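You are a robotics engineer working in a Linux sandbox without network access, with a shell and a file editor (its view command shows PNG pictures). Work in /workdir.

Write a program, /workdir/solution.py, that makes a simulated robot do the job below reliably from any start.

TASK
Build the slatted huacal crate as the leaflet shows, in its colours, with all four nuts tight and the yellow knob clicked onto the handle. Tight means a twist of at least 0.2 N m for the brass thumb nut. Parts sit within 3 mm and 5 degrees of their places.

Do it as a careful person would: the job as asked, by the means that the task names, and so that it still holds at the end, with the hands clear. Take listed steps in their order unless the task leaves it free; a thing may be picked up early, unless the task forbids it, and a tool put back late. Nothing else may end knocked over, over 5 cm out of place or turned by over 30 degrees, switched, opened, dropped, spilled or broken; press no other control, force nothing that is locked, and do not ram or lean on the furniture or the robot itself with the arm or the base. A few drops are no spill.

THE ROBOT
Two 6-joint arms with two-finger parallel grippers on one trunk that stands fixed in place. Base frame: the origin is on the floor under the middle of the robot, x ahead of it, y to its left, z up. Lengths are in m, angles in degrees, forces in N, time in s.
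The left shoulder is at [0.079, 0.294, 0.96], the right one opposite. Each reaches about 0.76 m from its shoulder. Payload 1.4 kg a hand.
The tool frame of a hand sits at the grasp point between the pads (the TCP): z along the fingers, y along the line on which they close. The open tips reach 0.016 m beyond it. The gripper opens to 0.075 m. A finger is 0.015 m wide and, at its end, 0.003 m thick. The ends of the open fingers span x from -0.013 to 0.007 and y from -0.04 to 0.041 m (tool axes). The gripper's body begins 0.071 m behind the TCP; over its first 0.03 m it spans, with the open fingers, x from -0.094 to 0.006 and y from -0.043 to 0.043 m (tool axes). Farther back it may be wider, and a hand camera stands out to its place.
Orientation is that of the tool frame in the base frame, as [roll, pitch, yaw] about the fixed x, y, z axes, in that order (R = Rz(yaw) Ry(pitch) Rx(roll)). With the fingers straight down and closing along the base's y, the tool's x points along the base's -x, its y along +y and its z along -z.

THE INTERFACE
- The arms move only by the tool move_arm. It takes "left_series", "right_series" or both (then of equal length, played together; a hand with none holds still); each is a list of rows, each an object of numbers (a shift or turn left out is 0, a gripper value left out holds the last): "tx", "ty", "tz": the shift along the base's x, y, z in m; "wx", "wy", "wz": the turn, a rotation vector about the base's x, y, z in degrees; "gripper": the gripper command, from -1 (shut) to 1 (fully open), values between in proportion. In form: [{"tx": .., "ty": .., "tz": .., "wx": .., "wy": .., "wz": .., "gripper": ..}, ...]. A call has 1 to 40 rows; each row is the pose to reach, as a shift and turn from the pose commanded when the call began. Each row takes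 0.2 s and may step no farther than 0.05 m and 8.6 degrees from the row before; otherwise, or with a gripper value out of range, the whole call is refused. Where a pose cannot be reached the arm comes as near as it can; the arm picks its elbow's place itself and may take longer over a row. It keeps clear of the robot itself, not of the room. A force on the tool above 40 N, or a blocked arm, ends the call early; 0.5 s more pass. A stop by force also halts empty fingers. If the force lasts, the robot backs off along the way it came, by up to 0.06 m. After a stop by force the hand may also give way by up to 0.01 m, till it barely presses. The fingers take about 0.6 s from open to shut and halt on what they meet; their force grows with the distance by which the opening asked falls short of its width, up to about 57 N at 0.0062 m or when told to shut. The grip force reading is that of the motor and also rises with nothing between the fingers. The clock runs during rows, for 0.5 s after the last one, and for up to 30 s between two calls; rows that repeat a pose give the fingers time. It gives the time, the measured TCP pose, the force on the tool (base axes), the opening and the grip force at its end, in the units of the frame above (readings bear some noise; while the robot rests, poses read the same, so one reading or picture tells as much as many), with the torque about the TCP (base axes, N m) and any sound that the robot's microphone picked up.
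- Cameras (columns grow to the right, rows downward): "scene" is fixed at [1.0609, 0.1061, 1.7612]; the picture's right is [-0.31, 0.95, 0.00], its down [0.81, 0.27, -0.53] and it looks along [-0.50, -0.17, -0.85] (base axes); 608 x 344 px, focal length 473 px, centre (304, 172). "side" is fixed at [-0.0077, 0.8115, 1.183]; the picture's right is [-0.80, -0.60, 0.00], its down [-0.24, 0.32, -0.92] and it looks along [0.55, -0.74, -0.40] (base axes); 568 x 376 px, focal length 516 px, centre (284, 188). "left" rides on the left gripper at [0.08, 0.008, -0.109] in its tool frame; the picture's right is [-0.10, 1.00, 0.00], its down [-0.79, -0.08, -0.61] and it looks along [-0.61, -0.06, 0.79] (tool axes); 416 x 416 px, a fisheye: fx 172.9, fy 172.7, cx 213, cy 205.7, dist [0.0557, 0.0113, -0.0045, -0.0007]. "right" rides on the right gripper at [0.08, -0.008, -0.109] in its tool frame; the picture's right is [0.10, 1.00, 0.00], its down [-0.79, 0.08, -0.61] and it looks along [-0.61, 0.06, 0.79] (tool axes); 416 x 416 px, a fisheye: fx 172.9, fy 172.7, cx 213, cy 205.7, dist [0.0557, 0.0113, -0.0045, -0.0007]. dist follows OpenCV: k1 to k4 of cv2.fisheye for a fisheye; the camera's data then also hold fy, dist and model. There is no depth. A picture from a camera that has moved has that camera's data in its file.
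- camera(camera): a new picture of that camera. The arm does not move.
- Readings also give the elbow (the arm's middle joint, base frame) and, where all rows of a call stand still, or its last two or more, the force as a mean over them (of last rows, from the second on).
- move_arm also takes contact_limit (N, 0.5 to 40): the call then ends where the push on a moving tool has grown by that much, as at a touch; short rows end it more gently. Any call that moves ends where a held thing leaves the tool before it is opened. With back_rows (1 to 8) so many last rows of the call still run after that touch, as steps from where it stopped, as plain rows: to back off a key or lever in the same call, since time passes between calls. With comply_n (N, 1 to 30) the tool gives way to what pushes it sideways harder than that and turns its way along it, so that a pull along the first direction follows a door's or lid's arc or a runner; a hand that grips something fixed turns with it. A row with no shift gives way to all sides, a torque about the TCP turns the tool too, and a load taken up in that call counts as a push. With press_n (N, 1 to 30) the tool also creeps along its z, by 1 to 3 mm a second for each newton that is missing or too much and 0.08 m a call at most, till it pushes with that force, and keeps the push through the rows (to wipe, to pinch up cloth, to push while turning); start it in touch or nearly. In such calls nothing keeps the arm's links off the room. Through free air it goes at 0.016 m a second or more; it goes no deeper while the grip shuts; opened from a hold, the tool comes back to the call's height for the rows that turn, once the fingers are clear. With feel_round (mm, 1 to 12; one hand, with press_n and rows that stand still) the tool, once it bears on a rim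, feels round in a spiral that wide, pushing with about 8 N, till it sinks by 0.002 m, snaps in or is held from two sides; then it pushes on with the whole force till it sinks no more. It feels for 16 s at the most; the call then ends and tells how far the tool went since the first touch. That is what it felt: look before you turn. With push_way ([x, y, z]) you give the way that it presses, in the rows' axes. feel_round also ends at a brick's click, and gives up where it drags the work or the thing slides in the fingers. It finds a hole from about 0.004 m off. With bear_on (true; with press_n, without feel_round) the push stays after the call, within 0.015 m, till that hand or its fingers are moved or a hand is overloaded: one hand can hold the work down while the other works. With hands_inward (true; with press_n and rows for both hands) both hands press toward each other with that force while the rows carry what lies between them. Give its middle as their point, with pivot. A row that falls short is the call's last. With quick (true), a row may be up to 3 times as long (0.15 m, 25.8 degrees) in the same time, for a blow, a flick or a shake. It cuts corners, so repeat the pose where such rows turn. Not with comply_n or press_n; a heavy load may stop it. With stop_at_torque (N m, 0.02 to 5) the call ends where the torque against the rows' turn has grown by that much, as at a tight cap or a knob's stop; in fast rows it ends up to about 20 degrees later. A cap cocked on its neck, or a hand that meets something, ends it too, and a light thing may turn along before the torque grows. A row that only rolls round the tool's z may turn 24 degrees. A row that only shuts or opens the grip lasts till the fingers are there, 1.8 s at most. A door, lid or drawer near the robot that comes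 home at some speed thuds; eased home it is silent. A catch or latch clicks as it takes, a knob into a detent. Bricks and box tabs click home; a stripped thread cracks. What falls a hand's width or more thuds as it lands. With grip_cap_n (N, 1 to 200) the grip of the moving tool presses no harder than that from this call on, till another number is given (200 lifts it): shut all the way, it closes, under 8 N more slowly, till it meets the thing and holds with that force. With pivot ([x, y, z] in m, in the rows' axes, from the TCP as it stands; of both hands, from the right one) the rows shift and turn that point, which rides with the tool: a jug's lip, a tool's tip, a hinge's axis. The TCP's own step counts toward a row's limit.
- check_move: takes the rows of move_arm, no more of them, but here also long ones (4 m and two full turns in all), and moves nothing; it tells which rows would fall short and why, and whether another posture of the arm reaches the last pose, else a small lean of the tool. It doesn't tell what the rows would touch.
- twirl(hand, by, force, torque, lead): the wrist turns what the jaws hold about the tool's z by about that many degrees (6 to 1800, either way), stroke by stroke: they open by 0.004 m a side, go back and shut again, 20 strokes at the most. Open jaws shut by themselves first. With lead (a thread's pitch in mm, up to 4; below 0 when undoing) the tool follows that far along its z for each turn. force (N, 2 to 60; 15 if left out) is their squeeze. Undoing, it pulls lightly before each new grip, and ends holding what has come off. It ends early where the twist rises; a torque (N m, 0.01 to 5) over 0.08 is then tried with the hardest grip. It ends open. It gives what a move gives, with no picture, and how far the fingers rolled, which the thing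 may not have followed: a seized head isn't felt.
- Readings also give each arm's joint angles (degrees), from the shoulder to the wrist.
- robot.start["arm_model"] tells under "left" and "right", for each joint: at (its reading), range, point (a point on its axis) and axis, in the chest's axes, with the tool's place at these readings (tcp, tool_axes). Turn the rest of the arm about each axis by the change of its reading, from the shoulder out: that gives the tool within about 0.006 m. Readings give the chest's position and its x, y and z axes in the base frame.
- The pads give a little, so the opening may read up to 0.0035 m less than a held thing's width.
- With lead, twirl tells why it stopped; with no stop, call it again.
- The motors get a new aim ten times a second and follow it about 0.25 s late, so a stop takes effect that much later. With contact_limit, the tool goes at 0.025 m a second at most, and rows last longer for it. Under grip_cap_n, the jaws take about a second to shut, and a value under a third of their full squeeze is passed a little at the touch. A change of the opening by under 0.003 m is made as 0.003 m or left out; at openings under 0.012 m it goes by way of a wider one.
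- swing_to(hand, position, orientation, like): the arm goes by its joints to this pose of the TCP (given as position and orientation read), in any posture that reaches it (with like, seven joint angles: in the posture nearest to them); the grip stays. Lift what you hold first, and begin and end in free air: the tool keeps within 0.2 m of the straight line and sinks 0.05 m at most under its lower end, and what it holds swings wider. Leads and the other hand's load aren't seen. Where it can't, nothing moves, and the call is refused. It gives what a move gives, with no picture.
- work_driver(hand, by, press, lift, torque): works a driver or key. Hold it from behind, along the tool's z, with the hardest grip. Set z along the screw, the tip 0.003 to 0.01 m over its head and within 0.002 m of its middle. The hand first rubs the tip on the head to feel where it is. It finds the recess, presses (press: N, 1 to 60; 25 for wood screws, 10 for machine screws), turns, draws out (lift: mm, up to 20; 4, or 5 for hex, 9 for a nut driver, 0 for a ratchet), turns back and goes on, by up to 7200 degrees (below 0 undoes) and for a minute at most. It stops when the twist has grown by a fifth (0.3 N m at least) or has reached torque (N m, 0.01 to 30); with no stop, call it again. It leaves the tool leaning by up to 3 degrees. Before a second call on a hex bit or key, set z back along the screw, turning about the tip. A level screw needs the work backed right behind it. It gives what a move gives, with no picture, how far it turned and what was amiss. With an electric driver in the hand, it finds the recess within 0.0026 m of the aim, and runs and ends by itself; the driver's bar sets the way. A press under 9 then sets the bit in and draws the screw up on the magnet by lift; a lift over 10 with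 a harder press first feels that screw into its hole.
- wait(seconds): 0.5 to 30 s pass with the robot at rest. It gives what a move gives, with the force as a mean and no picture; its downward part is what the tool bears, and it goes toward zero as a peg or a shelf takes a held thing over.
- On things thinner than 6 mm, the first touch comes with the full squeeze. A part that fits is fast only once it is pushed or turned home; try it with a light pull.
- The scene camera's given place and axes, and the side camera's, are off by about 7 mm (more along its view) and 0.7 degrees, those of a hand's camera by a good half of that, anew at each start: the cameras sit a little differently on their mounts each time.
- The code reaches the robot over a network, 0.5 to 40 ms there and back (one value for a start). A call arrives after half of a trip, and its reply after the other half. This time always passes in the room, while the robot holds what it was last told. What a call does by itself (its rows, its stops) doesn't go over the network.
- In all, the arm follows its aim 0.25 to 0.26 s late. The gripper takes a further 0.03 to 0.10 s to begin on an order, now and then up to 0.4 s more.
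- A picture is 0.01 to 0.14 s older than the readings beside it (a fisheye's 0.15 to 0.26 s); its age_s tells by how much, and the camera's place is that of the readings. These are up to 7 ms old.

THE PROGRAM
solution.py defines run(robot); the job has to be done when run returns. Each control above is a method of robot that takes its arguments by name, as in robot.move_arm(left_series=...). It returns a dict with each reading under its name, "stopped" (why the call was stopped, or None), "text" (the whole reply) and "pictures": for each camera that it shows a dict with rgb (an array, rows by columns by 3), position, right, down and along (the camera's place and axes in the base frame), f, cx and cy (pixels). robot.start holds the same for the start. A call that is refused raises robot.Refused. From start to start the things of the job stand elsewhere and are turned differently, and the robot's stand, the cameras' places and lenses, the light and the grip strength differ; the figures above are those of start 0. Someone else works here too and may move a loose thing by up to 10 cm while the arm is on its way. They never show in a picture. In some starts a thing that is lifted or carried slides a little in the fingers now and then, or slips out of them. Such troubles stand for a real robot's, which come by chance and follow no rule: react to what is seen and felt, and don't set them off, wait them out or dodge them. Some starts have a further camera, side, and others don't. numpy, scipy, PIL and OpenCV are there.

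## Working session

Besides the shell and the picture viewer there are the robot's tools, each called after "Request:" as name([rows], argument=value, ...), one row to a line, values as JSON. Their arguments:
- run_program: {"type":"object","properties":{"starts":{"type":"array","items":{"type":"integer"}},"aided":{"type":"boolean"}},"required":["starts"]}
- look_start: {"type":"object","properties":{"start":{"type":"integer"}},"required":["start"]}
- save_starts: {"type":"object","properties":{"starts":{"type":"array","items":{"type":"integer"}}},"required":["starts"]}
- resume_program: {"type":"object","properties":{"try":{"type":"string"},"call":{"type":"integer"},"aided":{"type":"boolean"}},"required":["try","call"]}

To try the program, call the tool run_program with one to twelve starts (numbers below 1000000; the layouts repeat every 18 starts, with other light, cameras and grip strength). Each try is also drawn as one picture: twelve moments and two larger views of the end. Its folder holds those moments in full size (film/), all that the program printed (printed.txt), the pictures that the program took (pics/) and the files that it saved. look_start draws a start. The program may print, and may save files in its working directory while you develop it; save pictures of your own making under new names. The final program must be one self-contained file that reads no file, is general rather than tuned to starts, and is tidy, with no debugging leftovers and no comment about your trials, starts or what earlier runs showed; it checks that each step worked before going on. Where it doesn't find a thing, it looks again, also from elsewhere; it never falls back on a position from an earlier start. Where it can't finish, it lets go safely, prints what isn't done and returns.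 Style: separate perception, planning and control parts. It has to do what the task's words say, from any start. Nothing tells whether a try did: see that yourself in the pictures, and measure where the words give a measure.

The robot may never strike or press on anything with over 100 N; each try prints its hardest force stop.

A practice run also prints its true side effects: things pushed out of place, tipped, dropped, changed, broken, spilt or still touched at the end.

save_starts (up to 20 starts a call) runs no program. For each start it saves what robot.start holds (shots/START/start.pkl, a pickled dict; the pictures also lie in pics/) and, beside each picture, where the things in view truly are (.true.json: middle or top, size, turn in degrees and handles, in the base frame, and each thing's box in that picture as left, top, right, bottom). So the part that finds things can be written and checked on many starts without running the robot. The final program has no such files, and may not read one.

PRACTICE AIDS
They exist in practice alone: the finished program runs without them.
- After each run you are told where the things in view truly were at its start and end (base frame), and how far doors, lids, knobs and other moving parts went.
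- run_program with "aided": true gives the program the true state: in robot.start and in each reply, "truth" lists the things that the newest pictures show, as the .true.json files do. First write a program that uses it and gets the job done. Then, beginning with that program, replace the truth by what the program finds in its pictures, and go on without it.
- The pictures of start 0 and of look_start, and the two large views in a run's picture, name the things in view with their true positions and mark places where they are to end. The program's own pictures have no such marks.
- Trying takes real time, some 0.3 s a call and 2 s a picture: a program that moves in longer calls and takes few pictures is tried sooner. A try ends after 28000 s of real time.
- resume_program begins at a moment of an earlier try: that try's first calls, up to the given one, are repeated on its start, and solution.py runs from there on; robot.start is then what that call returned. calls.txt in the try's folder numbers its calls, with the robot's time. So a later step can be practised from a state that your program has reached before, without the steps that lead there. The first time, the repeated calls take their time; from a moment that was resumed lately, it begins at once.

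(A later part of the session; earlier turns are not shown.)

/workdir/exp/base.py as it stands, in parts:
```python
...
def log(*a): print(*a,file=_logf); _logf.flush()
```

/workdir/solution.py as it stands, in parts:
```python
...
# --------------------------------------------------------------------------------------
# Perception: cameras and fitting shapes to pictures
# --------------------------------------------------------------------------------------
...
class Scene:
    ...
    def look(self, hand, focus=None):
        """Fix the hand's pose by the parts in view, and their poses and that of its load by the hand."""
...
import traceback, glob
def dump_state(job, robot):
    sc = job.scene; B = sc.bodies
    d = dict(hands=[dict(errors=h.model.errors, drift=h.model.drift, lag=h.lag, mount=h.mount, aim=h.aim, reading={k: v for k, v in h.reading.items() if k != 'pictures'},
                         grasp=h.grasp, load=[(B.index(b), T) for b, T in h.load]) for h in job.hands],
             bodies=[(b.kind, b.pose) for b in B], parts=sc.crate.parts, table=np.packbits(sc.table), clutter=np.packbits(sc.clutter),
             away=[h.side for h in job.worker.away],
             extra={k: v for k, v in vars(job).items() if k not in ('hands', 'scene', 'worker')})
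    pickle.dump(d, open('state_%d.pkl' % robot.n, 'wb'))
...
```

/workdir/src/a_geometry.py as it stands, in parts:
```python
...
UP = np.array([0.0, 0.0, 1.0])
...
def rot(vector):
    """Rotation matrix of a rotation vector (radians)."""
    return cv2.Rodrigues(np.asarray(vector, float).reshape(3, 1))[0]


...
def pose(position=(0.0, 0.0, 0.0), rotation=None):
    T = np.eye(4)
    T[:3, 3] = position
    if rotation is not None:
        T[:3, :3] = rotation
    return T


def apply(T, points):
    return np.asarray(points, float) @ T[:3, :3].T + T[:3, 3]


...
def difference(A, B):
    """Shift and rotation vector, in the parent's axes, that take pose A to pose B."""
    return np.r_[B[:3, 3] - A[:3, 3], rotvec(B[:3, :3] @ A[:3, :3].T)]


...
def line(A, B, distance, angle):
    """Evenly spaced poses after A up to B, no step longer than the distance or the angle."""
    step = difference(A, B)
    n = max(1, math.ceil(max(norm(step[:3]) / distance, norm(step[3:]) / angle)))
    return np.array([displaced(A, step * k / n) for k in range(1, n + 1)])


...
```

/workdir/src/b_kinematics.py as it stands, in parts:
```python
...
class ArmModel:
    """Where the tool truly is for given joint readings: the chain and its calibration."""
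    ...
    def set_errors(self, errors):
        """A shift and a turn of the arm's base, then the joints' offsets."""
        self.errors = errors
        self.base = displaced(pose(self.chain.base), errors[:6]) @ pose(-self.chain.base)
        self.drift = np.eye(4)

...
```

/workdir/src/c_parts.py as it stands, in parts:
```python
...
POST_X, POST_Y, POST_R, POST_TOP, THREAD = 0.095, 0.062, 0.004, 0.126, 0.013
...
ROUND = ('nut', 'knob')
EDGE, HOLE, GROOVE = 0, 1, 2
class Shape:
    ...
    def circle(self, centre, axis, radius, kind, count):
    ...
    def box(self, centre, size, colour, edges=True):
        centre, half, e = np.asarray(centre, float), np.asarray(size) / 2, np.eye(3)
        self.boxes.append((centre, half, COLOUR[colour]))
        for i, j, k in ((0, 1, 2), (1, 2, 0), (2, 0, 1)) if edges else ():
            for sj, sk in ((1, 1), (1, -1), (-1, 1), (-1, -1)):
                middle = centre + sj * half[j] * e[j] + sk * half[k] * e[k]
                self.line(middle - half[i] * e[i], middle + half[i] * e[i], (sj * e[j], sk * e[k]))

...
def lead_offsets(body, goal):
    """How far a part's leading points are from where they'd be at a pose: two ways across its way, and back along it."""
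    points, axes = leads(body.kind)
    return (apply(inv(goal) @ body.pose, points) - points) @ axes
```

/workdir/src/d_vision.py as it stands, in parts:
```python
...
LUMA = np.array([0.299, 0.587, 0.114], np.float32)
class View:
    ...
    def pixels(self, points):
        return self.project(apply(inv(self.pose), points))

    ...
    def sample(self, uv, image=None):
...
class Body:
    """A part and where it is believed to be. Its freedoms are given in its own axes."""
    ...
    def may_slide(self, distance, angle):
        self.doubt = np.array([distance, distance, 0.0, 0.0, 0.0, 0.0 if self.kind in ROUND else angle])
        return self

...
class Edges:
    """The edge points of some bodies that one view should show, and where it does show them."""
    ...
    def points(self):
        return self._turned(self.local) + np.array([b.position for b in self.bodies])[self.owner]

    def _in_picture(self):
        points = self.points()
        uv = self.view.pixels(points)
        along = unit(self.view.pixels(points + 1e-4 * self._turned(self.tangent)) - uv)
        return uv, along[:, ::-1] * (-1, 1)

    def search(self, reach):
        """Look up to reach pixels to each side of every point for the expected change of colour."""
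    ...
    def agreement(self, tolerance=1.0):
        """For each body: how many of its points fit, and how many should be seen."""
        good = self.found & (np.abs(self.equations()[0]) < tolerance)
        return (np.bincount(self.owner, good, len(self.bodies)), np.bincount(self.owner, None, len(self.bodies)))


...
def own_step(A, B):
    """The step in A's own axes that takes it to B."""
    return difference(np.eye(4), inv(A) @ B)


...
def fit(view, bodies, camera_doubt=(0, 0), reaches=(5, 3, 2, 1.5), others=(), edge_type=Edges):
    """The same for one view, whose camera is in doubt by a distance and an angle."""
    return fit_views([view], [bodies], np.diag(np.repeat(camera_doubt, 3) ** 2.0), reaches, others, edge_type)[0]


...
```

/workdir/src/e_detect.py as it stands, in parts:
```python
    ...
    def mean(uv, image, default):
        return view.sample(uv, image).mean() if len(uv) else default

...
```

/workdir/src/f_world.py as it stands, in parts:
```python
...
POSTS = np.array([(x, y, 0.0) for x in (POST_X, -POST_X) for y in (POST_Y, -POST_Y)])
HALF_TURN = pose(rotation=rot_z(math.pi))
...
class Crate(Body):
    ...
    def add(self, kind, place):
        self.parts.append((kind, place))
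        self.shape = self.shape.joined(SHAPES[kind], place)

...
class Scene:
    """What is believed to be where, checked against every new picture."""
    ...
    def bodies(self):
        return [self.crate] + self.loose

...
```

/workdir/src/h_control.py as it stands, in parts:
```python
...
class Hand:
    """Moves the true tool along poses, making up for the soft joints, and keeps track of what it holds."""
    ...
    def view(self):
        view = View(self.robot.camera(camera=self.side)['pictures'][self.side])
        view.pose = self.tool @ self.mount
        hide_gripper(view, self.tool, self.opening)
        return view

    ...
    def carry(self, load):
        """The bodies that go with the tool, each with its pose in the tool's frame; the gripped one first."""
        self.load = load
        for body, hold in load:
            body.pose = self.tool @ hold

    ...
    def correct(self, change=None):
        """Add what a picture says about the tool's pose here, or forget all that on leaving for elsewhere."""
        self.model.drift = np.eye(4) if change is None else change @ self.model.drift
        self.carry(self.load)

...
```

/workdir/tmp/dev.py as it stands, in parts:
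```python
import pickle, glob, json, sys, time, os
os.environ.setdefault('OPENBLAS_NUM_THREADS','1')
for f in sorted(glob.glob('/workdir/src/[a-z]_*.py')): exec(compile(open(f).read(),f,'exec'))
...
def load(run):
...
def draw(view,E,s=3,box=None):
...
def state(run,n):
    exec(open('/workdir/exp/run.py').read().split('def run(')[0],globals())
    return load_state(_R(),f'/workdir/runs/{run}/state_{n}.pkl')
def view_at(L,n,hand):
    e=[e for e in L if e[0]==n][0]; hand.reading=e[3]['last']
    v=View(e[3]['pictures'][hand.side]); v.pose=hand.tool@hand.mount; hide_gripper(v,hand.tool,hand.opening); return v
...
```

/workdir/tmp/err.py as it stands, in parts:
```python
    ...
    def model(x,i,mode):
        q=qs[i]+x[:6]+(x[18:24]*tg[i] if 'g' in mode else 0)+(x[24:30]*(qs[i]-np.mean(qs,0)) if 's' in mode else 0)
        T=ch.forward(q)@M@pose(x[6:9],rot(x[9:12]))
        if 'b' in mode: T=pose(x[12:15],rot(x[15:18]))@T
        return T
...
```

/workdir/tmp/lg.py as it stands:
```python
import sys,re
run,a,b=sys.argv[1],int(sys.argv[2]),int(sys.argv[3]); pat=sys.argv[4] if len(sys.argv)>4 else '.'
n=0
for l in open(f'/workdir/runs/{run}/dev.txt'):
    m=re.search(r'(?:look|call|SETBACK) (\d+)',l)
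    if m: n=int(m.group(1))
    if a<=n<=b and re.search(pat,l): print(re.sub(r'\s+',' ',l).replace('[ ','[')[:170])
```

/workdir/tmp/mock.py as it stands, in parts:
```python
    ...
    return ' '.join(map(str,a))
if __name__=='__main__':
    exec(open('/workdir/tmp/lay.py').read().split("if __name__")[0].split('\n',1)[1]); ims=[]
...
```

View /workdir/tmp/a.png

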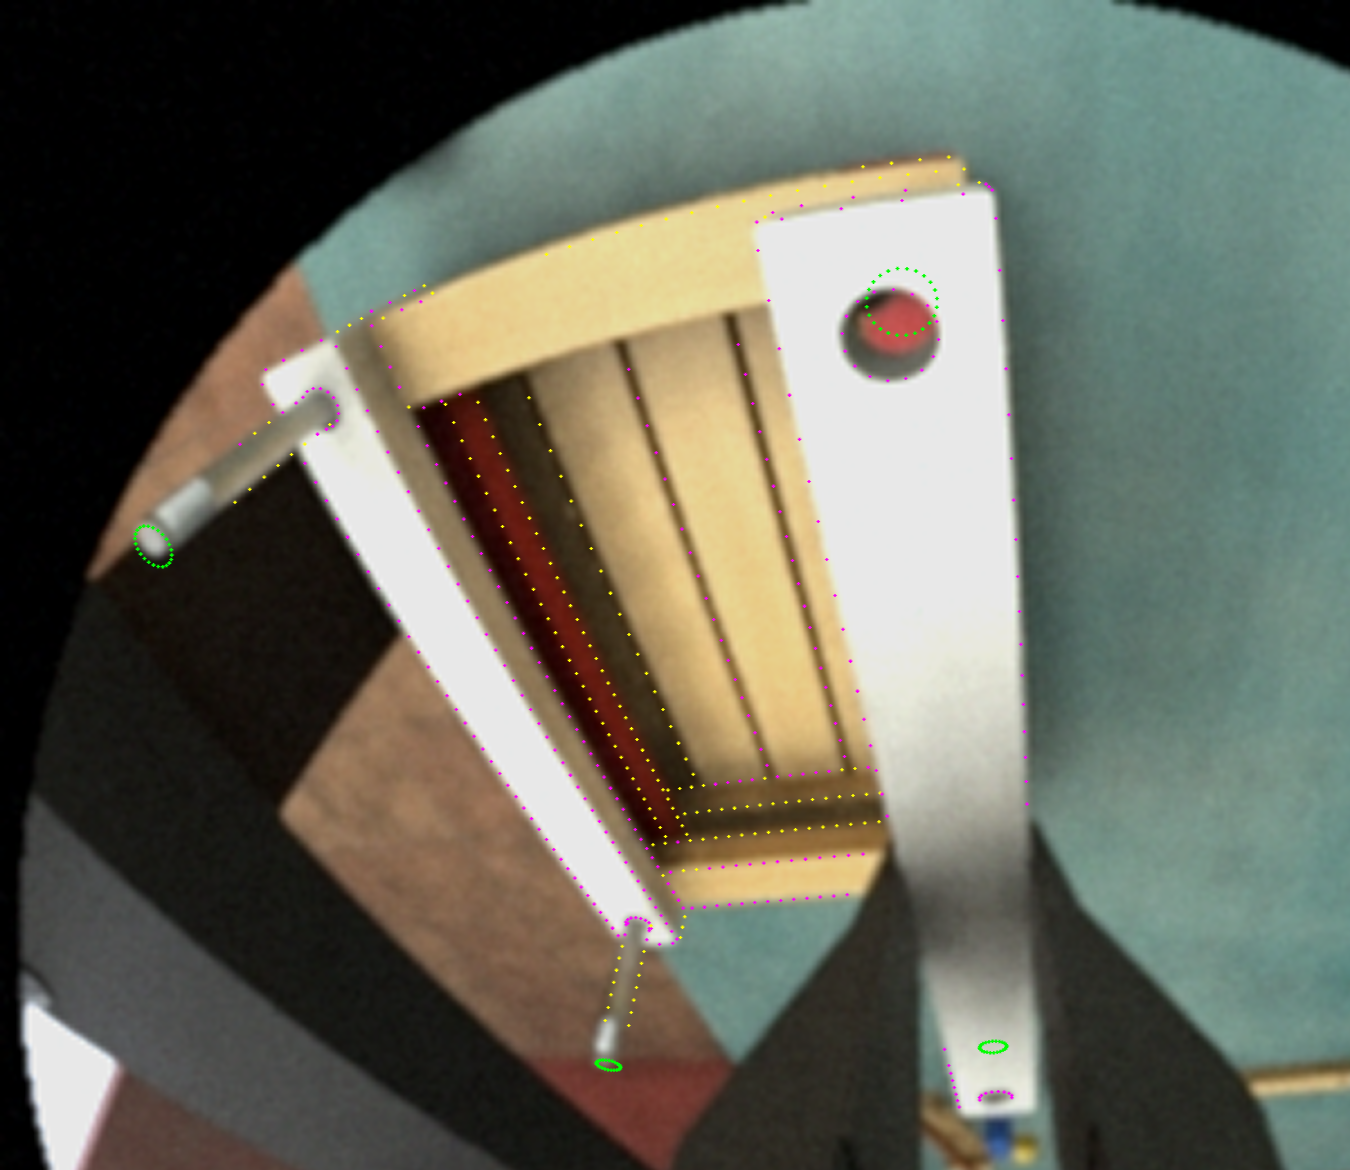

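```bash
cd /workdir; cat > tmp/v2.py <<'E'
exec(open('/workdir/tmp/dev.py').read())
run,st,n=sys.argv[1],int(sys.argv[2]),int(sys.argv[3]); side=sys.argv[4]
job=state(run,st); L=load(run); h=job.hands[side=='right']; sc=job.scene
v=view_at(L,n,h); h.carry(h.load); load_=[b for b,_ in h.load]
e0=v.pose.copy(); sc.crate.doubt=np.zeros(6); rng=np.random.default_rng(0); res=[]
print('drift',difference(np.eye(4),h.model.drift)*1e3, 'tool corr', own_step(inv(h.model.drift)@h.tool,h.tool)*1e3)
for k in range(60):
    v.pose=e0@pose(rng.normal(0,.004,3)*(k>0),rot(rng.normal(0,.015,3)*(k>0)))
    E=fit(v,[sc.crate],(.02,.08),(7,5,4,2.5,1.5,1.5),load_); m,s=E.agreement()
    res.append((m[0],s[0],v.pose.copy()))
res.sort(key=lambda r:-r[0])
for m,s,T in res[:40:3]:
    D=T@inv(e0); print(m,s,own_step(e0,T)*1e3, [(apply(inv(sc.crate.pose)@D@sc.crate.pose,p+UP*POST_TOP)-p-UP*POST_TOP).round(4)*1e3 for p in POSTS[[1,3]]])
v.pose=res[0][2]
E=Edges(v,[sc.crate],load_); E.search(1.5)
s=4.; box=np.array([0,0,300,260])
im=draw(v,E,s,box)
for p in POSTS:
    for z,r in ((POST_TOP,POST_R),):
        ring=apply(sc.crate.pose,p+np.array([(r*np.cos(a),r*np.sin(a),z) for a in np.arange(24)*np.pi/12]))
        for u in v.pixels(ring): cv2.circle(im,tuple(np.rint(((u-box[:2]+.5)*s-.5)*4).astype(int)),5,(0,255,0),-1,cv2.LINE_AA,2)
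cv2.imwrite('/workdir/tmp/a.png',im)
E
python tmp/v2.py 023_start17 544 543 left 2>&1 | tail -20
```

```text
drift [ 30.989  -9.048 -13.04   -9.557 -32.44   -0.71 ] tool corr [ -0.933   2.015   0.061 -30.163 -11.009  10.639]
252.0 449 [-0.42  -0.117  0.074 -0.972  1.257  0.895] [array([-0.1,  0.3, -0.1]), array([-0.1,  0.2,  0.1])]
247.0 415 [-0.199  0.608  0.678  1.366 -0.089  1.789] [array([-0.8,  0.1,  0.1]), array([-0.8,  0.3, -0.2])]
244.0 415 [-0.167  0.949  0.964  2.429 -0.585  2.486] [array([-1.1,  0.1,  0.2]), array([-1.1,  0.5, -0.3])]
243.0 410 [-0.213  1.046  1.08   2.678 -0.535  2.749] [array([-1.2,  0.2,  0.2]), array([-1.2,  0.5, -0.3])]
242.0 415 [-0.168  0.138  0.249  0.1    0.335  0.646] [array([-0.3,  0.1, -0. ]), array([-0.3,  0.1, -0. ])]
240.0 416 [-0.255 -0.049  0.059 -0.483  0.788  0.533] [array([-0.1,  0.2, -0.1]), array([-0.1,  0.1,  0. ])]
236.0 426 [-0.357 -0.373 -0.191 -1.57   1.466  0.017] [array([ 0.2,  0.2, -0.2]), array([0.2, 0. , 0.1])]
236.0 431 [-0.467 -0.372 -0.225 -1.689  1.836  0.336] [array([ 0.2,  0.3, -0.2]), array([0.2, 0. , 0.2])]
235.0 425 [-0.267 -0.37  -0.176 -1.429  1.196 -0.33 ] [array([ 0.2,  0.2, -0.2]), array([ 0.2, -0. ,  0.1])]
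234.0 431 [-0.409 -0.425 -0.221 -1.772  1.712 -0.058] [array([ 0.3,  0.3, -0.2]), array([ 0.3, -0. ,  0.2])]
220.0 437 [-1.776 -1.368 -0.841 -5.782  7.409  0.528] [array([ 1. ,  1.1, -0.6]), array([1. , 0. , 0.6])]
174.0 423 [  0.445   3.791  -0.576  40.929 -23.118  22.836] [array([ 2.6, -0.6,  2.7]), array([ 2.8,  5.2, -5.2])]
172.0 409 [  0.553   4.038  -0.837  41.285 -22.906  23.478] [array([ 2.7, -0.8,  3. ]), array([ 2.9,  5.1, -4.9])]
130.0 429 [-5.7   19.663 -2.449 65.877 25.653 15.711] [array([-2.3,  3.5, 16.3]), array([-1.9,  0.6,  4.4])]
```

```bash
cd /workdir; cat > tmp/tr.py <<'E'
import pickle,sys
run=sys.argv[1]; want=[int(x) for x in sys.argv[2:]]
f=open(f'/workdir/runs/{run}/log.pkl','rb')
while True:
    try: n,name,kw,r=pickle.load(f)
    except EOFError: break
    if n in want:
        print('--',n)
        for t in r.get('truth',[]):
            c=t.get('centre',[0,0,0])
            if abs(c[0]-.38)<.13 and abs(c[1]-.03)<.2: print({k:v for k,v in t.items() if k not in('box','boxes')})
E
python tmp/tr.py 023_start17 543; python tmp/lg.py 023_start17 422 450 'thread|down|led|again|look'
```

```text
-- 543
{'name': 'huacal floor', 'centre': [0.367, 0.035, 0.803], 'size': [0.212, 0.146, 0.127], 'yaw': -88.0, 'tilt': 0, 'foot_top_z': [0.74, 0.867]}
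{'name': 'short slat', 'centre': [0.363, 0.129, 0.763], 'size': [0.15, 0.022, 0.014], 'yaw': 2.0, 'tilt': 0, 'foot_top_z': [0.756, 0.77]}
{'name': 'short slat', 'centre': [0.37, -0.06, 0.791], 'size': [0.15, 0.022, 0.014], 'yaw': 3.0, 'tilt': 0, 'foot_top_z': [0.784, 0.798]}
{'name': 'red slat', 'centre': [0.429, 0.036, 0.777], 'size': [0.216, 0.022, 0.014], 'yaw': -88.0, 'tilt': 0, 'foot_top_z': [0.77, 0.784]}
{'name': 'red slat', 'centre': [0.306, 0.031, 0.777], 'size': [0.216, 0.022, 0.014], 'yaw': -88.0, 'tilt': 0, 'foot_top_z': [0.77, 0.784]}
{'name': 'short slat', 'centre': [0.363, 0.13, 0.791], 'size': [0.15, 0.022, 0.014], 'yaw': -178.0, 'tilt': 0, 'foot_top_z': [0.784, 0.798]}
{'name': 'white slat', 'centre': [0.305, 0.031, 0.805], 'size': [0.216, 0.022, 0.014], 'yaw': -88.0, 'tilt': 0, 'foot_top_z': [0.798, 0.812]}
{'name': 'white slat', 'centre': [0.432, 0.035, 0.875], 'size': [0.216, 0.022, 0.014], 'yaw': -88.0, 'tilt': 2, 'foot_top_z': [0.866, 0.883]}
{'name': 'short slat', 'centre': [0.372, -0.061, 0.763], 'size': [0.15, 0.022, 0.014], 'yaw': 3.0, 'tilt': 0, 'foot_top_z': [0.756, 0.77]}
{'name': 'green slat', 'centre': [0.505, 0.217, 0.747], 'size': [0.216, 0.022, 0.014], 'yaw': 2.0, 'tilt': 0, 'foot_top_z': [0.74, 0.754]}
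 look 422 [0.8 -0.8 -0.3] 0.12 *flo398/561 
 look 426 [0.7 0.2 0.5] 0.25 flo110/149 *whi131/136 
 look 428 [-0.1 -0.4 0.9] 0.15 flo63/101 *whi128/136 
thread left white [0. 0.062 0.057] t 635.5 
 look 438 [0.4 -0.1 0.3] 0.23 *flo302/361 
 look 441 [0. 0.1 0. ] 0.17 *flo297/378 
 look 443 [-0. 0.1 -0.1] 0.05 *flo308/387 
 down 0.0 [-12.1 -12.6] [0. -0. -0.] 
 down 4.0 [-11.3 -11.2] [-1. 0. 0.] 
 led 0.0 [-0. 0.4 0.1 -0. -0. 0.6] 
 look 450 [-0.2 -1.8 1.1] 0.41 *flo421/521 
```

View /workdir/runs/023_start17/film/08_731s.png

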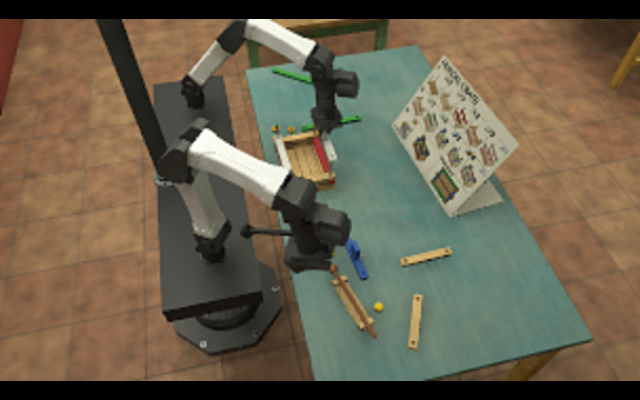

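```bash
cd /workdir; cat > tmp/v3.py <<'E'
exec(open('/workdir/tmp/dev.py').read())
run,st,n=sys.argv[1],int(sys.argv[2]),int(sys.argv[3]); side=sys.argv[4]
job=state(run,st); L=load(run); h=job.hands[side=='right']; sc=job.scene
v=view_at(L,n,h); h.model.drift=np.eye(4); v=view_at(L,n,h); h.carry(h.load); load_=[b for b,_ in h.load]
e0=v.pose.copy(); sc.crate.may_slide(.005,.05)
E=fit(v,[sc.crate],(.002,.001),(7,5,4,2.5,1.5,1.5),load_); print(E.agreement(),own_step(e0,v.pose)*1e3)
h.correct(v.pose@inv(e0)); print(lead_offsets(load_[0],sc.crate.pose@pose((0,-POST_Y,POST_TOP)))*1e3,lead_offsets(load_[0],sc.crate.pose@pose((0,-POST_Y,POST_TOP))@HALF_TURN)*1e3)
E=Edges(v,[sc.crate],load_); E.search(3)
s=4.5; box=np.array([0,20,260,260])
im=draw(v,None,s,box); uv=v.pixels(E.points())
P=lambda u:tuple(np.rint(((u-box[:2]+.5)*s-.5)*4).astype(int))
for u,t,f in zip(uv,E.target,E.found):
    cv2.circle(im,P(u),5,(255,0,255) if f else (0,255,255),-1,cv2.LINE_AA,2)
    if f: cv2.line(im,P(u),P(u+2*(t-u)),(255,0,0),1,cv2.LINE_AA,2)
for p in POSTS:
    for z,r in ((POST_TOP,POST_R),):
        ring=apply(sc.crate.pose,p+np.array([(r*np.cos(a),r*np.sin(a),z) for a in np.arange(24)*np.pi/12]))
        for u in v.pixels(ring): cv2.circle(im,P(u),5,(0,255,0),-1,cv2.LINE_AA,2)
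cv2.imwrite('/workdir/tmp/a.png',im)
E
python tmp/v3.py 023_start17 544 543 left 2>&1 | tail -20
```

```text
(array([248.]), array([414])) [ 0.882 -0.945  0.894  0.037  0.134  0.148]
[[-191.353   -2.772   -0.383]
 [ 188.637   -3.842    1.299]] [[ 1.353  2.772 -0.383]
 [ 1.363  3.842  1.299]]
```

View /workdir/tmp/a.png

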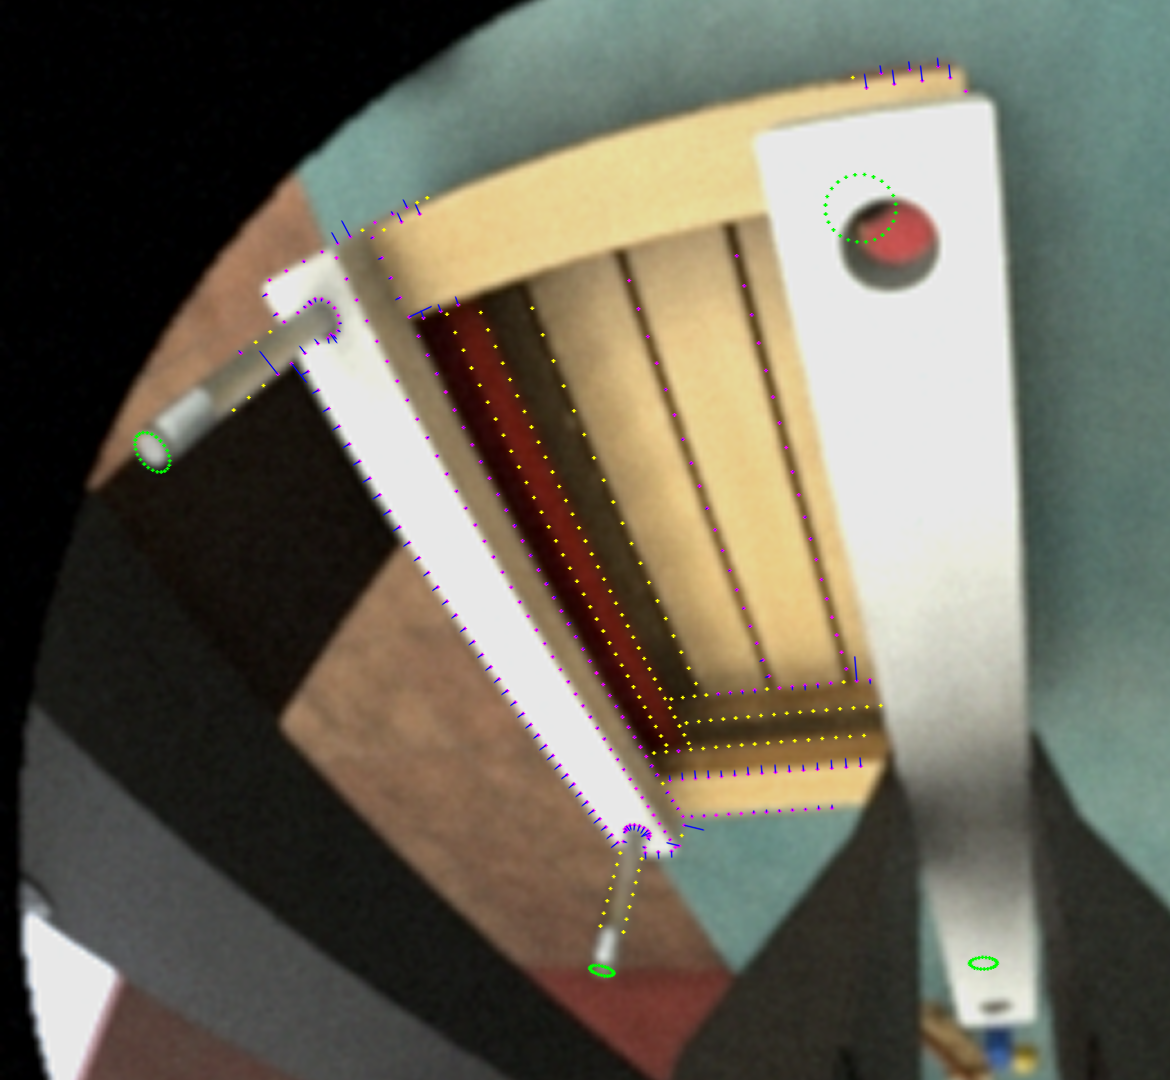

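```bash
cd /workdir; mkdir -p bench; cat > tmp/replay.py <<'E'
"""replay a run with its own solution.py; record the state before each look"""
import os,sys,pickle,time
os.environ.setdefault('OPENBLAS_NUM_THREADS','1')
import cv2, numpy as np
run=sys.argv[1]; d=f'/workdir/bench/{run}'; os.makedirs(d,exist_ok=True); os.chdir(d)
f=open(f'/workdir/runs/{run}/log.pkl','rb')
class End(BaseException): pass
def nxt():
    try: n,name,kw,r=pickle.load(f)
    except EOFError: raise End()
    for p in r.get('pictures',{}).values(): p['rgb']=cv2.imdecode(p.pop('png'),1)
    return name,r
class Robot:
    class Refused(Exception): pass
    def __init__(s): s.start=nxt()[1]; s.n=0
    def __getattr__(s,name):
        def call(**kw):
            k,r=nxt(); s.n+=1
            if k!=name: print('diverged',s.n,k,name); raise End()
            return r
        return call
G={'__name__':'sol'}; exec(compile(open(f'/workdir/runs/{run}/solution.py').read(),'sol','exec'),G)
G['Rec']=lambda r:r; G['dump_state']=lambda *a:None
out=[]; look=G['Scene'].look
def rec(self,hand,focus=None):
    B=self.bodies; fr=sys._getframe(1); chain=[]
    while fr and len(chain)<6: chain.append(fr.f_code.co_name); fr=fr.f_back
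    out.append(dict(n=hand.robot.n+1,side=hand.side,focus=B.index(focus) if focus in B else None,errors=hand.model.errors.copy(),drift=hand.model.drift.copy(),mount=hand.mount,
        reading={k:v for k,v in hand.reading.items() if k not in('pictures','text','truth')},load=[(B.index(b),T.copy()) for b,T in hand.load],bodies=[(b.kind,b.pose.copy()) for b in B],parts=list(self.crate.parts),chain=chain))
    v=look(self,hand,focus); out[-1].update(after=(hand.tool,self.crate.pose.copy(),[b.pose.copy() for b,_ in hand.load])); return v
G['Scene'].look=rec
try: G['run'](Robot())
except End: pass
pickle.dump(out,open('looks.pkl','wb')); print(run,len(out),out[-1]['n'],time.process_time())
E
(for s in 2 3 5 17 10; do python tmp/replay.py 023_start$s | tail -2; done) & (for s in 7 12 13 16; do python tmp/replay.py 023_start$s | tail -2; done); wait
```

```text
left: ['the handle rod'] cpu 165
023_start2 393 1945 164.66426741
left: ['the handle rod'] cpu 170
023_start7 432 2100 170.194160436
left: ['the handle rod'] cpu 107
023_start3 373 1805 106.958786083
left: ['the handle rod'] cpu 123
023_start12 373 1878 123.356724414
left: ['setting the nuts on'] cpu 80
023_start13 355 1354 80.131850838
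left: ['the knob'] cpu 111
023_start5 311 1791 111.455446007
left: ['layer 4 of the slats'] cpu 63
023_start16 300 1145 63.133183748
left: ['layer 4 of the slats'] cpu 53
023_start17 209 832 53.275592938
left: ['setting the nuts on'] cpu 48
023_start10 191 1029 48.517977349
```

```bash
cd /workdir; ls -la bench/*/looks.pkl; cat src/e_detect.py | sed -n 1,203p
```

```text
-rw-r--r-- 1 agent agent  783226 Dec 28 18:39 bench/023_start10/looks.pkl
-rw-r--r-- 1 agent agent 1324170 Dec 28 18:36 bench/023_start12/looks.pkl
-rw-r--r-- 1 agent agent 1163982 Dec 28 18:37 bench/023_start13/looks.pkl
-rw-r--r-- 1 agent agent 1405296 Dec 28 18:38 bench/023_start16/looks.pkl
-rw-r--r-- 1 agent agent 1001129 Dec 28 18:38 bench/023_start17/looks.pkl
-rw-r--r-- 1 agent agent 1464050 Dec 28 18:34 bench/023_start2/looks.pkl
-rw-r--r-- 1 agent agent 1379613 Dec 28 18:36 bench/023_start3/looks.pkl
-rw-r--r-- 1 agent agent 1102058 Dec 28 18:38 bench/023_start5/looks.pkl
-rw-r--r-- 1 agent agent 1554943 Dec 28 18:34 bench/023_start7/looks.pkl


# --------------------------------------------------------------------------------------
# Perception: finding parts by their colours
# --------------------------------------------------------------------------------------

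# A typical colour, and the spread of log(R/G), log(B/G) and log(brightness) about it.
TINT = {'table': ((98, 128, 121), (0.07, 0.05, 0.3)), 'wood': ((208, 184, 124), (0.06, 0.08, 0.19)),
        'red': ((198, 76, 73), (0.24, 0.1, 0.24)), 'white': ((236, 246, 236), (0.06, 0.06, 0.16)),
        'green': ((84, 166, 92), (0.13, 0.15, 0.24)), 'blue': ((37, 64, 106), (0.12, 0.14, 0.45)),
        'rod': ((126, 88, 58), (0.09, 0.1, 0.28)), 'yellow': ((152, 131, 46), (0.1, 0.25, 0.45))}
CELL = 0.003


@functools.lru_cache(1)
def tint_shares(view):
    """For each tint, how far each pixel belongs to it."""
    def features(rgb):
        c = np.log(rgb + np.float32(8))
        return c[..., 0] - c[..., 1], c[..., 2] - c[..., 1], np.log(rgb.sum(-1) / 3 + 1)

    seen, likeness = features(view.rgb), {}
    for name, (colour, spreads) in TINT.items():
        plain, bright = (features(np.minimum(np.float32(colour) * k, view.ceiling)) for k in (1.0, 1.25))
        lows, highs = np.minimum(plain, bright), np.maximum(plain, bright)
        highs[2] = plain[2]
        likeness[name] = np.exp(-0.5 * sum(((f - np.clip(f, low, high)) / np.float32(spread)) ** 2
                                           for f, low, high, spread in zip(seen, lows, highs, spreads)))
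    total = sum(likeness.values()) + np.float32(0.004)
    return {name: value / total for name, value in likeness.items()}


def grid(xs, ys):
    return [(x, y) for x in xs for y in ys]


def stencil(kind):
    """A lying part's tint and height, points that should show that tint, and points around that should not."""
    if kind == 'floor':
        x, y = POST_X + DECK_RIM, POST_Y + DECK_RIM
        inside = grid(np.linspace(0.01 - x, x - 0.01, 8), np.linspace(0.01 - y, y - 0.01, 5))
        outside = grid(np.linspace(-x, x, 8), (y + 0.012, -y - 0.012)) + grid((x + 0.012, -x - 0.012), np.linspace(-y, y, 6))
        return 'wood', DECK_TOP, inside, outside
    if kind in ROUND:
        ring = np.array([(math.cos(a), math.sin(a)) for a in np.arange(10) * math.pi / 5])
        return 'yellow', NUT_H, 0.008 * ring, 0.024 * ring
    if kind == 'rod':
        end = ROD_L / 2 - 0.007
        inside = grid(np.linspace(-end, end, 14), (0,)) + grid((-end,), (0.007, -0.007))
        outside = grid(np.linspace(0.03 - end, end - 0.04, 6), (0.016, -0.016)) + grid((end, end - 0.01), (0.011, -0.011))
        return 'rod', ROD_Z + 0.002, inside, outside + grid((end + 0.018, -end - 0.022), (0, 0))
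    if kind == 'rest':
        end = REST_L / 2 - 0.008
        outside = grid(np.linspace(-end, end, 6), (0.03, -0.03)) + grid((end + 0.022, -end - 0.022), (0.014, -0.014))
        return 'wood', 0.008, grid(np.linspace(-end, end, 10), (0.014, -0.014)), outside
    half = POST_Y if kind in ('short', 'blue') else POST_X
    inside = grid(np.linspace(0.01 - half, half - 0.01, 10), (0.004, -0.004)) + grid((half + 0.007, -half - 0.007), (0.005, -0.005))
    sides = (half, half - 0.015, 0.015 - half, -half) if kind == 'blue' else np.linspace(-half, half, 6)
    outside = grid(sides, (0.021, -0.021)) + grid((half + 0.024, -half - 0.024), (0.005, 0, -0.005))
    return 'wood' if kind == 'short' else kind, SLAT_H, inside, outside


def sightings(view, kind, reach, least=0.45):
    """Rough poses, best first, at which the picture looks like a part of this kind on the table."""
    tint, height, inside, outside = stencil(kind)
    xs, ys = (a[np.abs(a - c) < reach + 0.13]
              for a, c in zip((np.arange(0.05, 0.98, CELL), np.arange(-0.92, 0.92, CELL)), view.pose[:2, 3]))
    x, y = np.meshgrid(xs, ys, indexing='ij')
    uv = view.pixels(np.stack([x, y, np.full(x.shape, TABLE_Z + height)], -1))
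    seen = view.sees(uv).astype(np.float32)
    share = view.sample(uv, tint_shares(view)[tint]) * seen
    near = np.hypot(x - view.pose[0, 3], y - view.pose[1, 3]) < reach
    size, stride = (25, 3) if kind == 'floor' else (11, 2) if kind == 'rest' else (5, 1)
    chosen = near & (cv2.blur(share, (size, size)) > (0.3 if kind in ('rod', 'rest') else 0.45))
    centres = np.argwhere(chosen)
    centres = centres[(centres % stride == 0).all(1) & (centres.sum(1) % 2 == 0)]
    if not len(centres):
        return []
    pad = 50
    share, unseen = np.pad(share, pad), np.pad(1 - seen, pad, constant_values=1)
    spoil, width = (1.2 * share + 0.4 * unseen).ravel(), share.shape[1]
    yaws = np.radians(np.arange(0, 1 if kind in ROUND else 360 if kind == 'rod' else 180, 5))
    places = (centres + pad) @ (width, 1)
    scores = np.zeros((len(yaws), len(centres)))
    for row, yaw in zip(scores, yaws):
        a, b = (np.rint(np.array(p) @ rot_z(yaw)[:2, :2].T / CELL).astype(int) @ (width, 1) for p in (inside, outside))
        row[:] = (share.ravel()[places + a[:, None]] + 0.3 * unseen.ravel()[places + a[:, None]]).mean(0)
        hopeful = row > least
        row[hopeful] -= spoil[places[hopeful] + b[:, None]].mean(0)
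    best, found = scores.max(0), []
    room = (0.1, 0.1) if kind == 'floor' else (0.018, 0.018) if kind in ROUND else (0.06, 0.016)
    while best.max() > least and len(found) < KIT[kind] + 4:
        k = best.argmax()
        T = pose((xs[centres[k, 0]], ys[centres[k, 1]], TABLE_Z), rot_z(yaws[scores[:, k].argmax()]))
        found.append(T)
        best[(np.abs((centres - centres[k]) * CELL @ T[:2, :2]) < room).all(1)] = 0
    return found


def looks_right(view, body, others):
    """Whether the body shows its own colour, its holes are dark and, lying loose, it has the table around it."""
    tint, height, inside, outside = stencil(body.kind)
    eye = view.pose[:3, 3]

    def visible(points, owner):
        uv = view.pixels(apply(body.pose, points))
        return uv[view.sees(uv) & (cast(eye, view.rays(uv), [body] + others)[3] == owner)]

    def level(points, z):
        return np.column_stack([points, np.full(len(points), z)])

    def mean(uv, image, default):
        return view.sample(uv, image).mean() if len(uv) else default

    shares, luma = tint_shares(view), view.rgb @ LUMA
    own = visible(level(inside, height), 0)
    if len(own) < 0.4 * len(inside) or mean(own, shares[tint], 0) < 0.5:
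        return False
    if mean(visible(level(1.15 * np.array(outside), 0), -1), shares['table'], 1) < 0.35:
        return False
    holes = [centre for centre, axis, _ in body.shape.holes if axis[2]]
    if body.kind == 'knob':
        return mean(visible([(0, 0, KNOB_H + KNOB_CAP_H)], 0), luma, 0) > 0.93 * mean(own, luma, 0)
    return not holes or mean(visible(holes, 0), luma, math.inf) < 0.88 * max(mean(own, luma, 0), 90 * (tint == 'blue'))


def overlap(a, b):
    """Whether two lying parts would take up the same room."""
    if {a.kind, b.kind} == {'rod', 'rest'}:
        return False
    for one, other in ((a, b), (b, a)):
        points = apply(inv(other.pose) @ one.pose, np.pad(stencil(one.kind)[2], ((0, 0), (0, 1))))
        if (np.abs(points[:, :2]) < np.abs(other.shape.edges[:, :2]).max(0)).all(1).mean() > 0.25:
            return True
    return False


def find(view, kinds, known=(), reach=0.42):
    """The parts of these kinds that lie on the table in this view, apart from the known ones."""
    rated = []
    for kind in kinds:
        for T in sightings(view, kind, reach):
            body = Body(kind, T).may_slide(0.008, 0.08)
            if not any(overlap(body, other) for other in known):
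                matched, expected = fit(view, [body], reaches=(6, 3, 2, 1.5), others=known).agreement()
                if matched[0] > max(0.5 * expected[0], 12):
                    rated.append((matched[0] * (matched[0] / expected[0]) ** 2, body))
    found = []
    for _, body in sorted(rated, key=lambda pair: -pair[0]):
        if not any(overlap(body, other) for other in found) and looks_right(view, body, found + list(known)):
            found.append(body)
    return found


def rough_slats(view):
    """The floor and the slats that a view clearly shows, free to follow its camera over the table."""
    found = []
    for kind in dict.fromkeys(('floor',) + LAYERS):
        for T in sightings(view, kind, 0.35, 0.6)[:KIT[kind]]:
            body = Body(kind, T).may_slide(0.05, 0.15)
            if not any(overlap(body, other) for other in found):
                found.append(body)
    return found


def hues(rgb):
    """The number of the table's or slats' colour that each colour is nearest to, whatever its brightness."""
    def chroma(c):
        c = np.log(np.asarray(c, np.float32) + 8)
        return c[..., ::2] - c[..., 1:2]

    known = chroma([TINT[name][0] for name in ('table', 'wood', 'red', 'white', 'green', 'blue')])
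    return ((chroma(rgb)[..., None, :] - known) ** 2).sum(-1).argmin(-1)


def hue_scores(view, body, steps):
    """How well the body and the table round it show their colours if it has slid by each of these steps (x, y, yaw)."""
    eye, corners = view.pose[:3, 3], body.shape.edges[:, :3]
    low, high = corners.min(0) - (0.025, 0.025, 0.01), corners.max(0) + (0.025, 0.025, 0)
    rays = unit(apply(body.pose, np.random.default_rng(0).uniform(low, high, (500, 3))) - eye)
    depth, _, colour, _ = cast(eye, rays, [body])
    points = eye + depth[:, None] * rays - body.position
    near = norm(points[:, :2], axis=1) < body.shape.radius + 0.08
    points, expected = points[near], hues(colour[near])
    picture, scores = np.where(view.usable, hues(view.rgb), -1), []
    for part in np.array_split(steps, 1 + len(steps) // 400):
        xy = placed(part, points)
        uv = view.pixels(np.dstack([xy, np.broadcast_to(points[:, 2], xy.shape[:2])]) + body.position)
        column, row = np.moveaxis(np.clip(np.rint(uv).astype(int), 0, np.array(picture.shape[::-1]) - 1), -1, 0)
        seen = picture[row, column]
        scores.append(((seen == expected).sum(1) + 10) / ((seen >= 0).sum(1) + 30))
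    return np.concatenate(scores)


def relocate(view, body):
    """The pose, up to a hand's width and more from where it was, at which a body best shows its colours."""
    copy = Body(body.kind, body.pose, body.shape)
    for distance, angle, count in ((0.13, 0.45, 11), (0.03, 0.2, 5), (0.008, 0.06, 3)):
        shifts = np.linspace(-distance, distance, 2 * count + 1)
        steps = np.stack(np.meshgrid(shifts, shifts, np.linspace(-angle, angle, 7)), -1).reshape(-1, 3)
        x, y, yaw = steps[(hue_scores(view, copy, steps) - 0.2 * norm(steps * (1, 1, 0.1), axis=1)).argmax()]
        copy.pose = displaced(copy.pose, np.array([x, y, 0, 0, 0, yaw]))
    return copy
```

```bash
cd /workdir; cat > tmp/bench.py <<'E'
exec(open('/workdir/tmp/dev.py').read())
def log(*a): pass
class Run:
    def __init__(s,run):
        s.run=run; s.looks=pickle.load(open(f'/workdir/bench/{run}/looks.pkl','rb')); s.pics={}; s.truth={}
        f=open(f'/workdir/runs/{run}/log.pkl','rb')
        while True:
            try: n,name,kw,r=pickle.load(f)
            except EOFError: break
            if name=='camera': s.pics[n]=r['pictures']; s.truth[n]=r.get('truth')
    def camera(s,camera):
        p=dict(s.pics[s.n][camera]); p['rgb']=cv2.imdecode(p['png'],1); return {'pictures':{camera:p}}
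    def at(s,n): return next(l for l in s.looks if l['n']==n)
    def setup(s,l):
        sc=Scene([Body(k,T.copy()) for k,T in l['bodies']],None,None)
        for k,T in l['parts']: sc.crate.add(k,T)
        h=Hand.__new__(Hand); h.robot,h.side,h.model=s,l['side'],ArmModel(l['side']); h.model.set_errors(l['errors']); h.model.drift=l['drift'].copy()
        h.mount,h.reading=l['mount'],l['reading']; h.load=[(sc.bodies[i],T.copy()) for i,T in l['load']]; s.n=l['n']; h.carry(h.load)
        return sc,h,(sc.bodies[l['focus']] if l['focus'] is not None else None)
    def series(s,name):
        out=[]; last=None
        for l in s.looks:
            if name in l['chain'] and l['load']:
                if l['chain'][1]==name or last is None: out.append([])
                out[-1].append(l); last=l
            else: last=None
        return out
    def things(s,n,name): return [t for t in s.truth[n] if t['name'].startswith(name)]
STARTS=(2,3,5,7,10,12,13,16,17)
E
cat > tmp/b1.py <<'E'
exec(open('/workdir/tmp/bench.py').read())
rows={}
for st in STARTS:
    R=Run(f'023_start{st}'); line_=[]
    for side in ('left','right'):
        ls=[l for l in R.looks if l['side']==side and l['n']<900][::8][:9]
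        for g in (1,2.2):
            acc=[]
            for l in ls:
                sc,h,focus=R.setup(l); v=h.view(); v.pose=l['after'][0]@h.mount; sc.crate.pose=l['after'][1]
                load_=[b for b,_ in h.load]; h.model.drift=l['after'][0]@inv(h.tool)@h.model.drift; h.carry(h.load)
                near=[b for b in sc.bodies if b not in load_ and norm(b.position-v.pose[:3,3])<.3 and b.kind not in ROUND]
                if not near: continue
                for b in near: b.may_slide(.003,.03)
                E=fit(v,near,(.002,.007),(3,2,1.5),load_)
                uv,nn=E._in_picture(); o=np.arange(-4,4.01,.25); P=v.sample(uv[:,None]+o[:,None]*nn[:,None])@LUMA
                a,b=P[:,:4].mean(1),P[:,-4:].mean(1); ok=(E.kind==EDGE)&(E.weight==1)&E.found&(np.maximum(a,b)>1.35*np.minimum(a,b))
                P=P[ok]; a,b=a[ok],b[ok]; flip=a<b; P[flip]=P[flip,::-1]
                hi,lo=np.maximum(a,b),np.minimum(a,b)
                Q=P**g; s=(Q-lo[:,None]**g)/(hi**g-lo**g)[:,None]
                pos=np.clip(s,0,1).sum(1)*.25-4.125
                found=((E.target-uv)*nn).sum(1)[ok]*np.where(flip,-1,1)
                acc+=list(zip(pos,found,hi,hi/lo,np.full(len(hi),v.ceiling)))
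            acc=np.array(acc); sat=acc[:,2]>acc[:,4]-8
            line_.append('%s g%.1f n%d mid %.2f sat(%d) %.2f |now %.2f %.2f'%(side[0],g,len(acc),np.median(acc[~sat,0]),sat.sum(),np.median(acc[sat,0]) if sat.any() else 0,np.median(acc[~sat,1]),np.median(acc[sat,1]) if sat.any() else 0))
    print(st,'  '.join(line_[:2])); print(st,'  '.join(line_[2:]))
E
python tmp/b1.py
```

```text
2 l g1.0 n1320 mid 0.02 sat(4) -0.09 |now 0.13 0.01  l g2.2 n1320 mid -0.24 sat(4) -0.34 |now 0.13 0.01
2 r g1.0 n1699 mid 0.07 sat(15) 0.19 |now 0.12 0.17  r g2.2 n1699 mid -0.11 sat(15) 0.02 |now 0.12 0.17
3 l g1.0 n1447 mid -0.06 sat(5) -0.03 |now 0.02 0.00  l g2.2 n1447 mid -0.20 sat(5) -0.18 |now 0.02 0.00
3 r g1.0 n1820 mid 0.00 sat(77) 0.23 |now 0.06 0.11  r g2.2 n1820 mid -0.14 sat(77) 0.09 |now 0.06 0.11
5 l g1.0 n1223 mid -0.01 sat(0) 0.00 |now 0.05 0.00  l g2.2 n1223 mid -0.22 sat(0) 0.00 |now 0.05 0.00
5 r g1.0 n1416 mid 0.01 sat(0) 0.00 |now 0.13 0.00  r g2.2 n1416 mid -0.20 sat(0) 0.00 |now 0.13 0.00
7 l g1.0 n1034 mid -0.05 sat(157) 0.08 |now 0.02 0.07  l g2.2 n1034 mid -0.16 sat(157) -0.01 |now 0.02 0.07
7 r g1.0 n1778 mid -0.05 sat(153) 0.16 |now 0.01 0.07  r g2.2 n1778 mid -0.15 sat(153) 0.08 |now 0.01 0.07
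10 l g1.0 n768 mid 0.03 sat(36) 0.26 |now 0.15 0.24  l g2.2 n768 mid -0.24 sat(36) -0.05 |now 0.15 0.24
10 r g1.0 n1453 mid -0.03 sat(14) 0.06 |now 0.06 0.04  r g2.2 n1453 mid -0.17 sat(14) -0.07 |now 0.06 0.04
12 l g1.0 n1558 mid 0.01 sat(252) 0.13 |now 0.05 0.10  l g2.2 n1558 mid -0.16 sat(252) -0.04 |now 0.05 0.10
12 r g1.0 n1249 mid 0.01 sat(0) 0.00 |now 0.07 0.00  r g2.2 n1249 mid -0.17 sat(0) 0.00 |now 0.07 0.00
13 l g1.0 n1564 mid -0.01 sat(0) 0.00 |now 0.04 0.00  l g2.2 n1564 mid -0.15 sat(0) 0.00 |now 0.04 0.00
13 r g1.0 n1671 mid -0.02 sat(0) 0.00 |now 0.03 0.00  r g2.2 n1671 mid -0.16 sat(0) 0.00 |now 0.03 0.00
16 l g1.0 n1367 mid 0.04 sat(0) 0.00 |now 0.12 0.00  l g2.2 n1367 mid -0.21 sat(0) 0.00 |now 0.12 0.00
16 r g1.0 n1031 mid -0.04 sat(0) 0.00 |now 0.03 0.00  r g2.2 n1031 mid -0.15 sat(0) 0.00 |now 0.03 0.00
17 l g1.0 n1534 mid 0.04 sat(509) 0.25 |now 0.23 0.19  l g2.2 n1534 mid -0.24 sat(509) 0.03 |now 0.23 0.19
17 r g1.0 n1473 mid 0.03 sat(16) 0.22 |now 0.13 0.17  r g2.2 n1473 mid -0.16 sat(16) -0.12 |now 0.13 0.17
```

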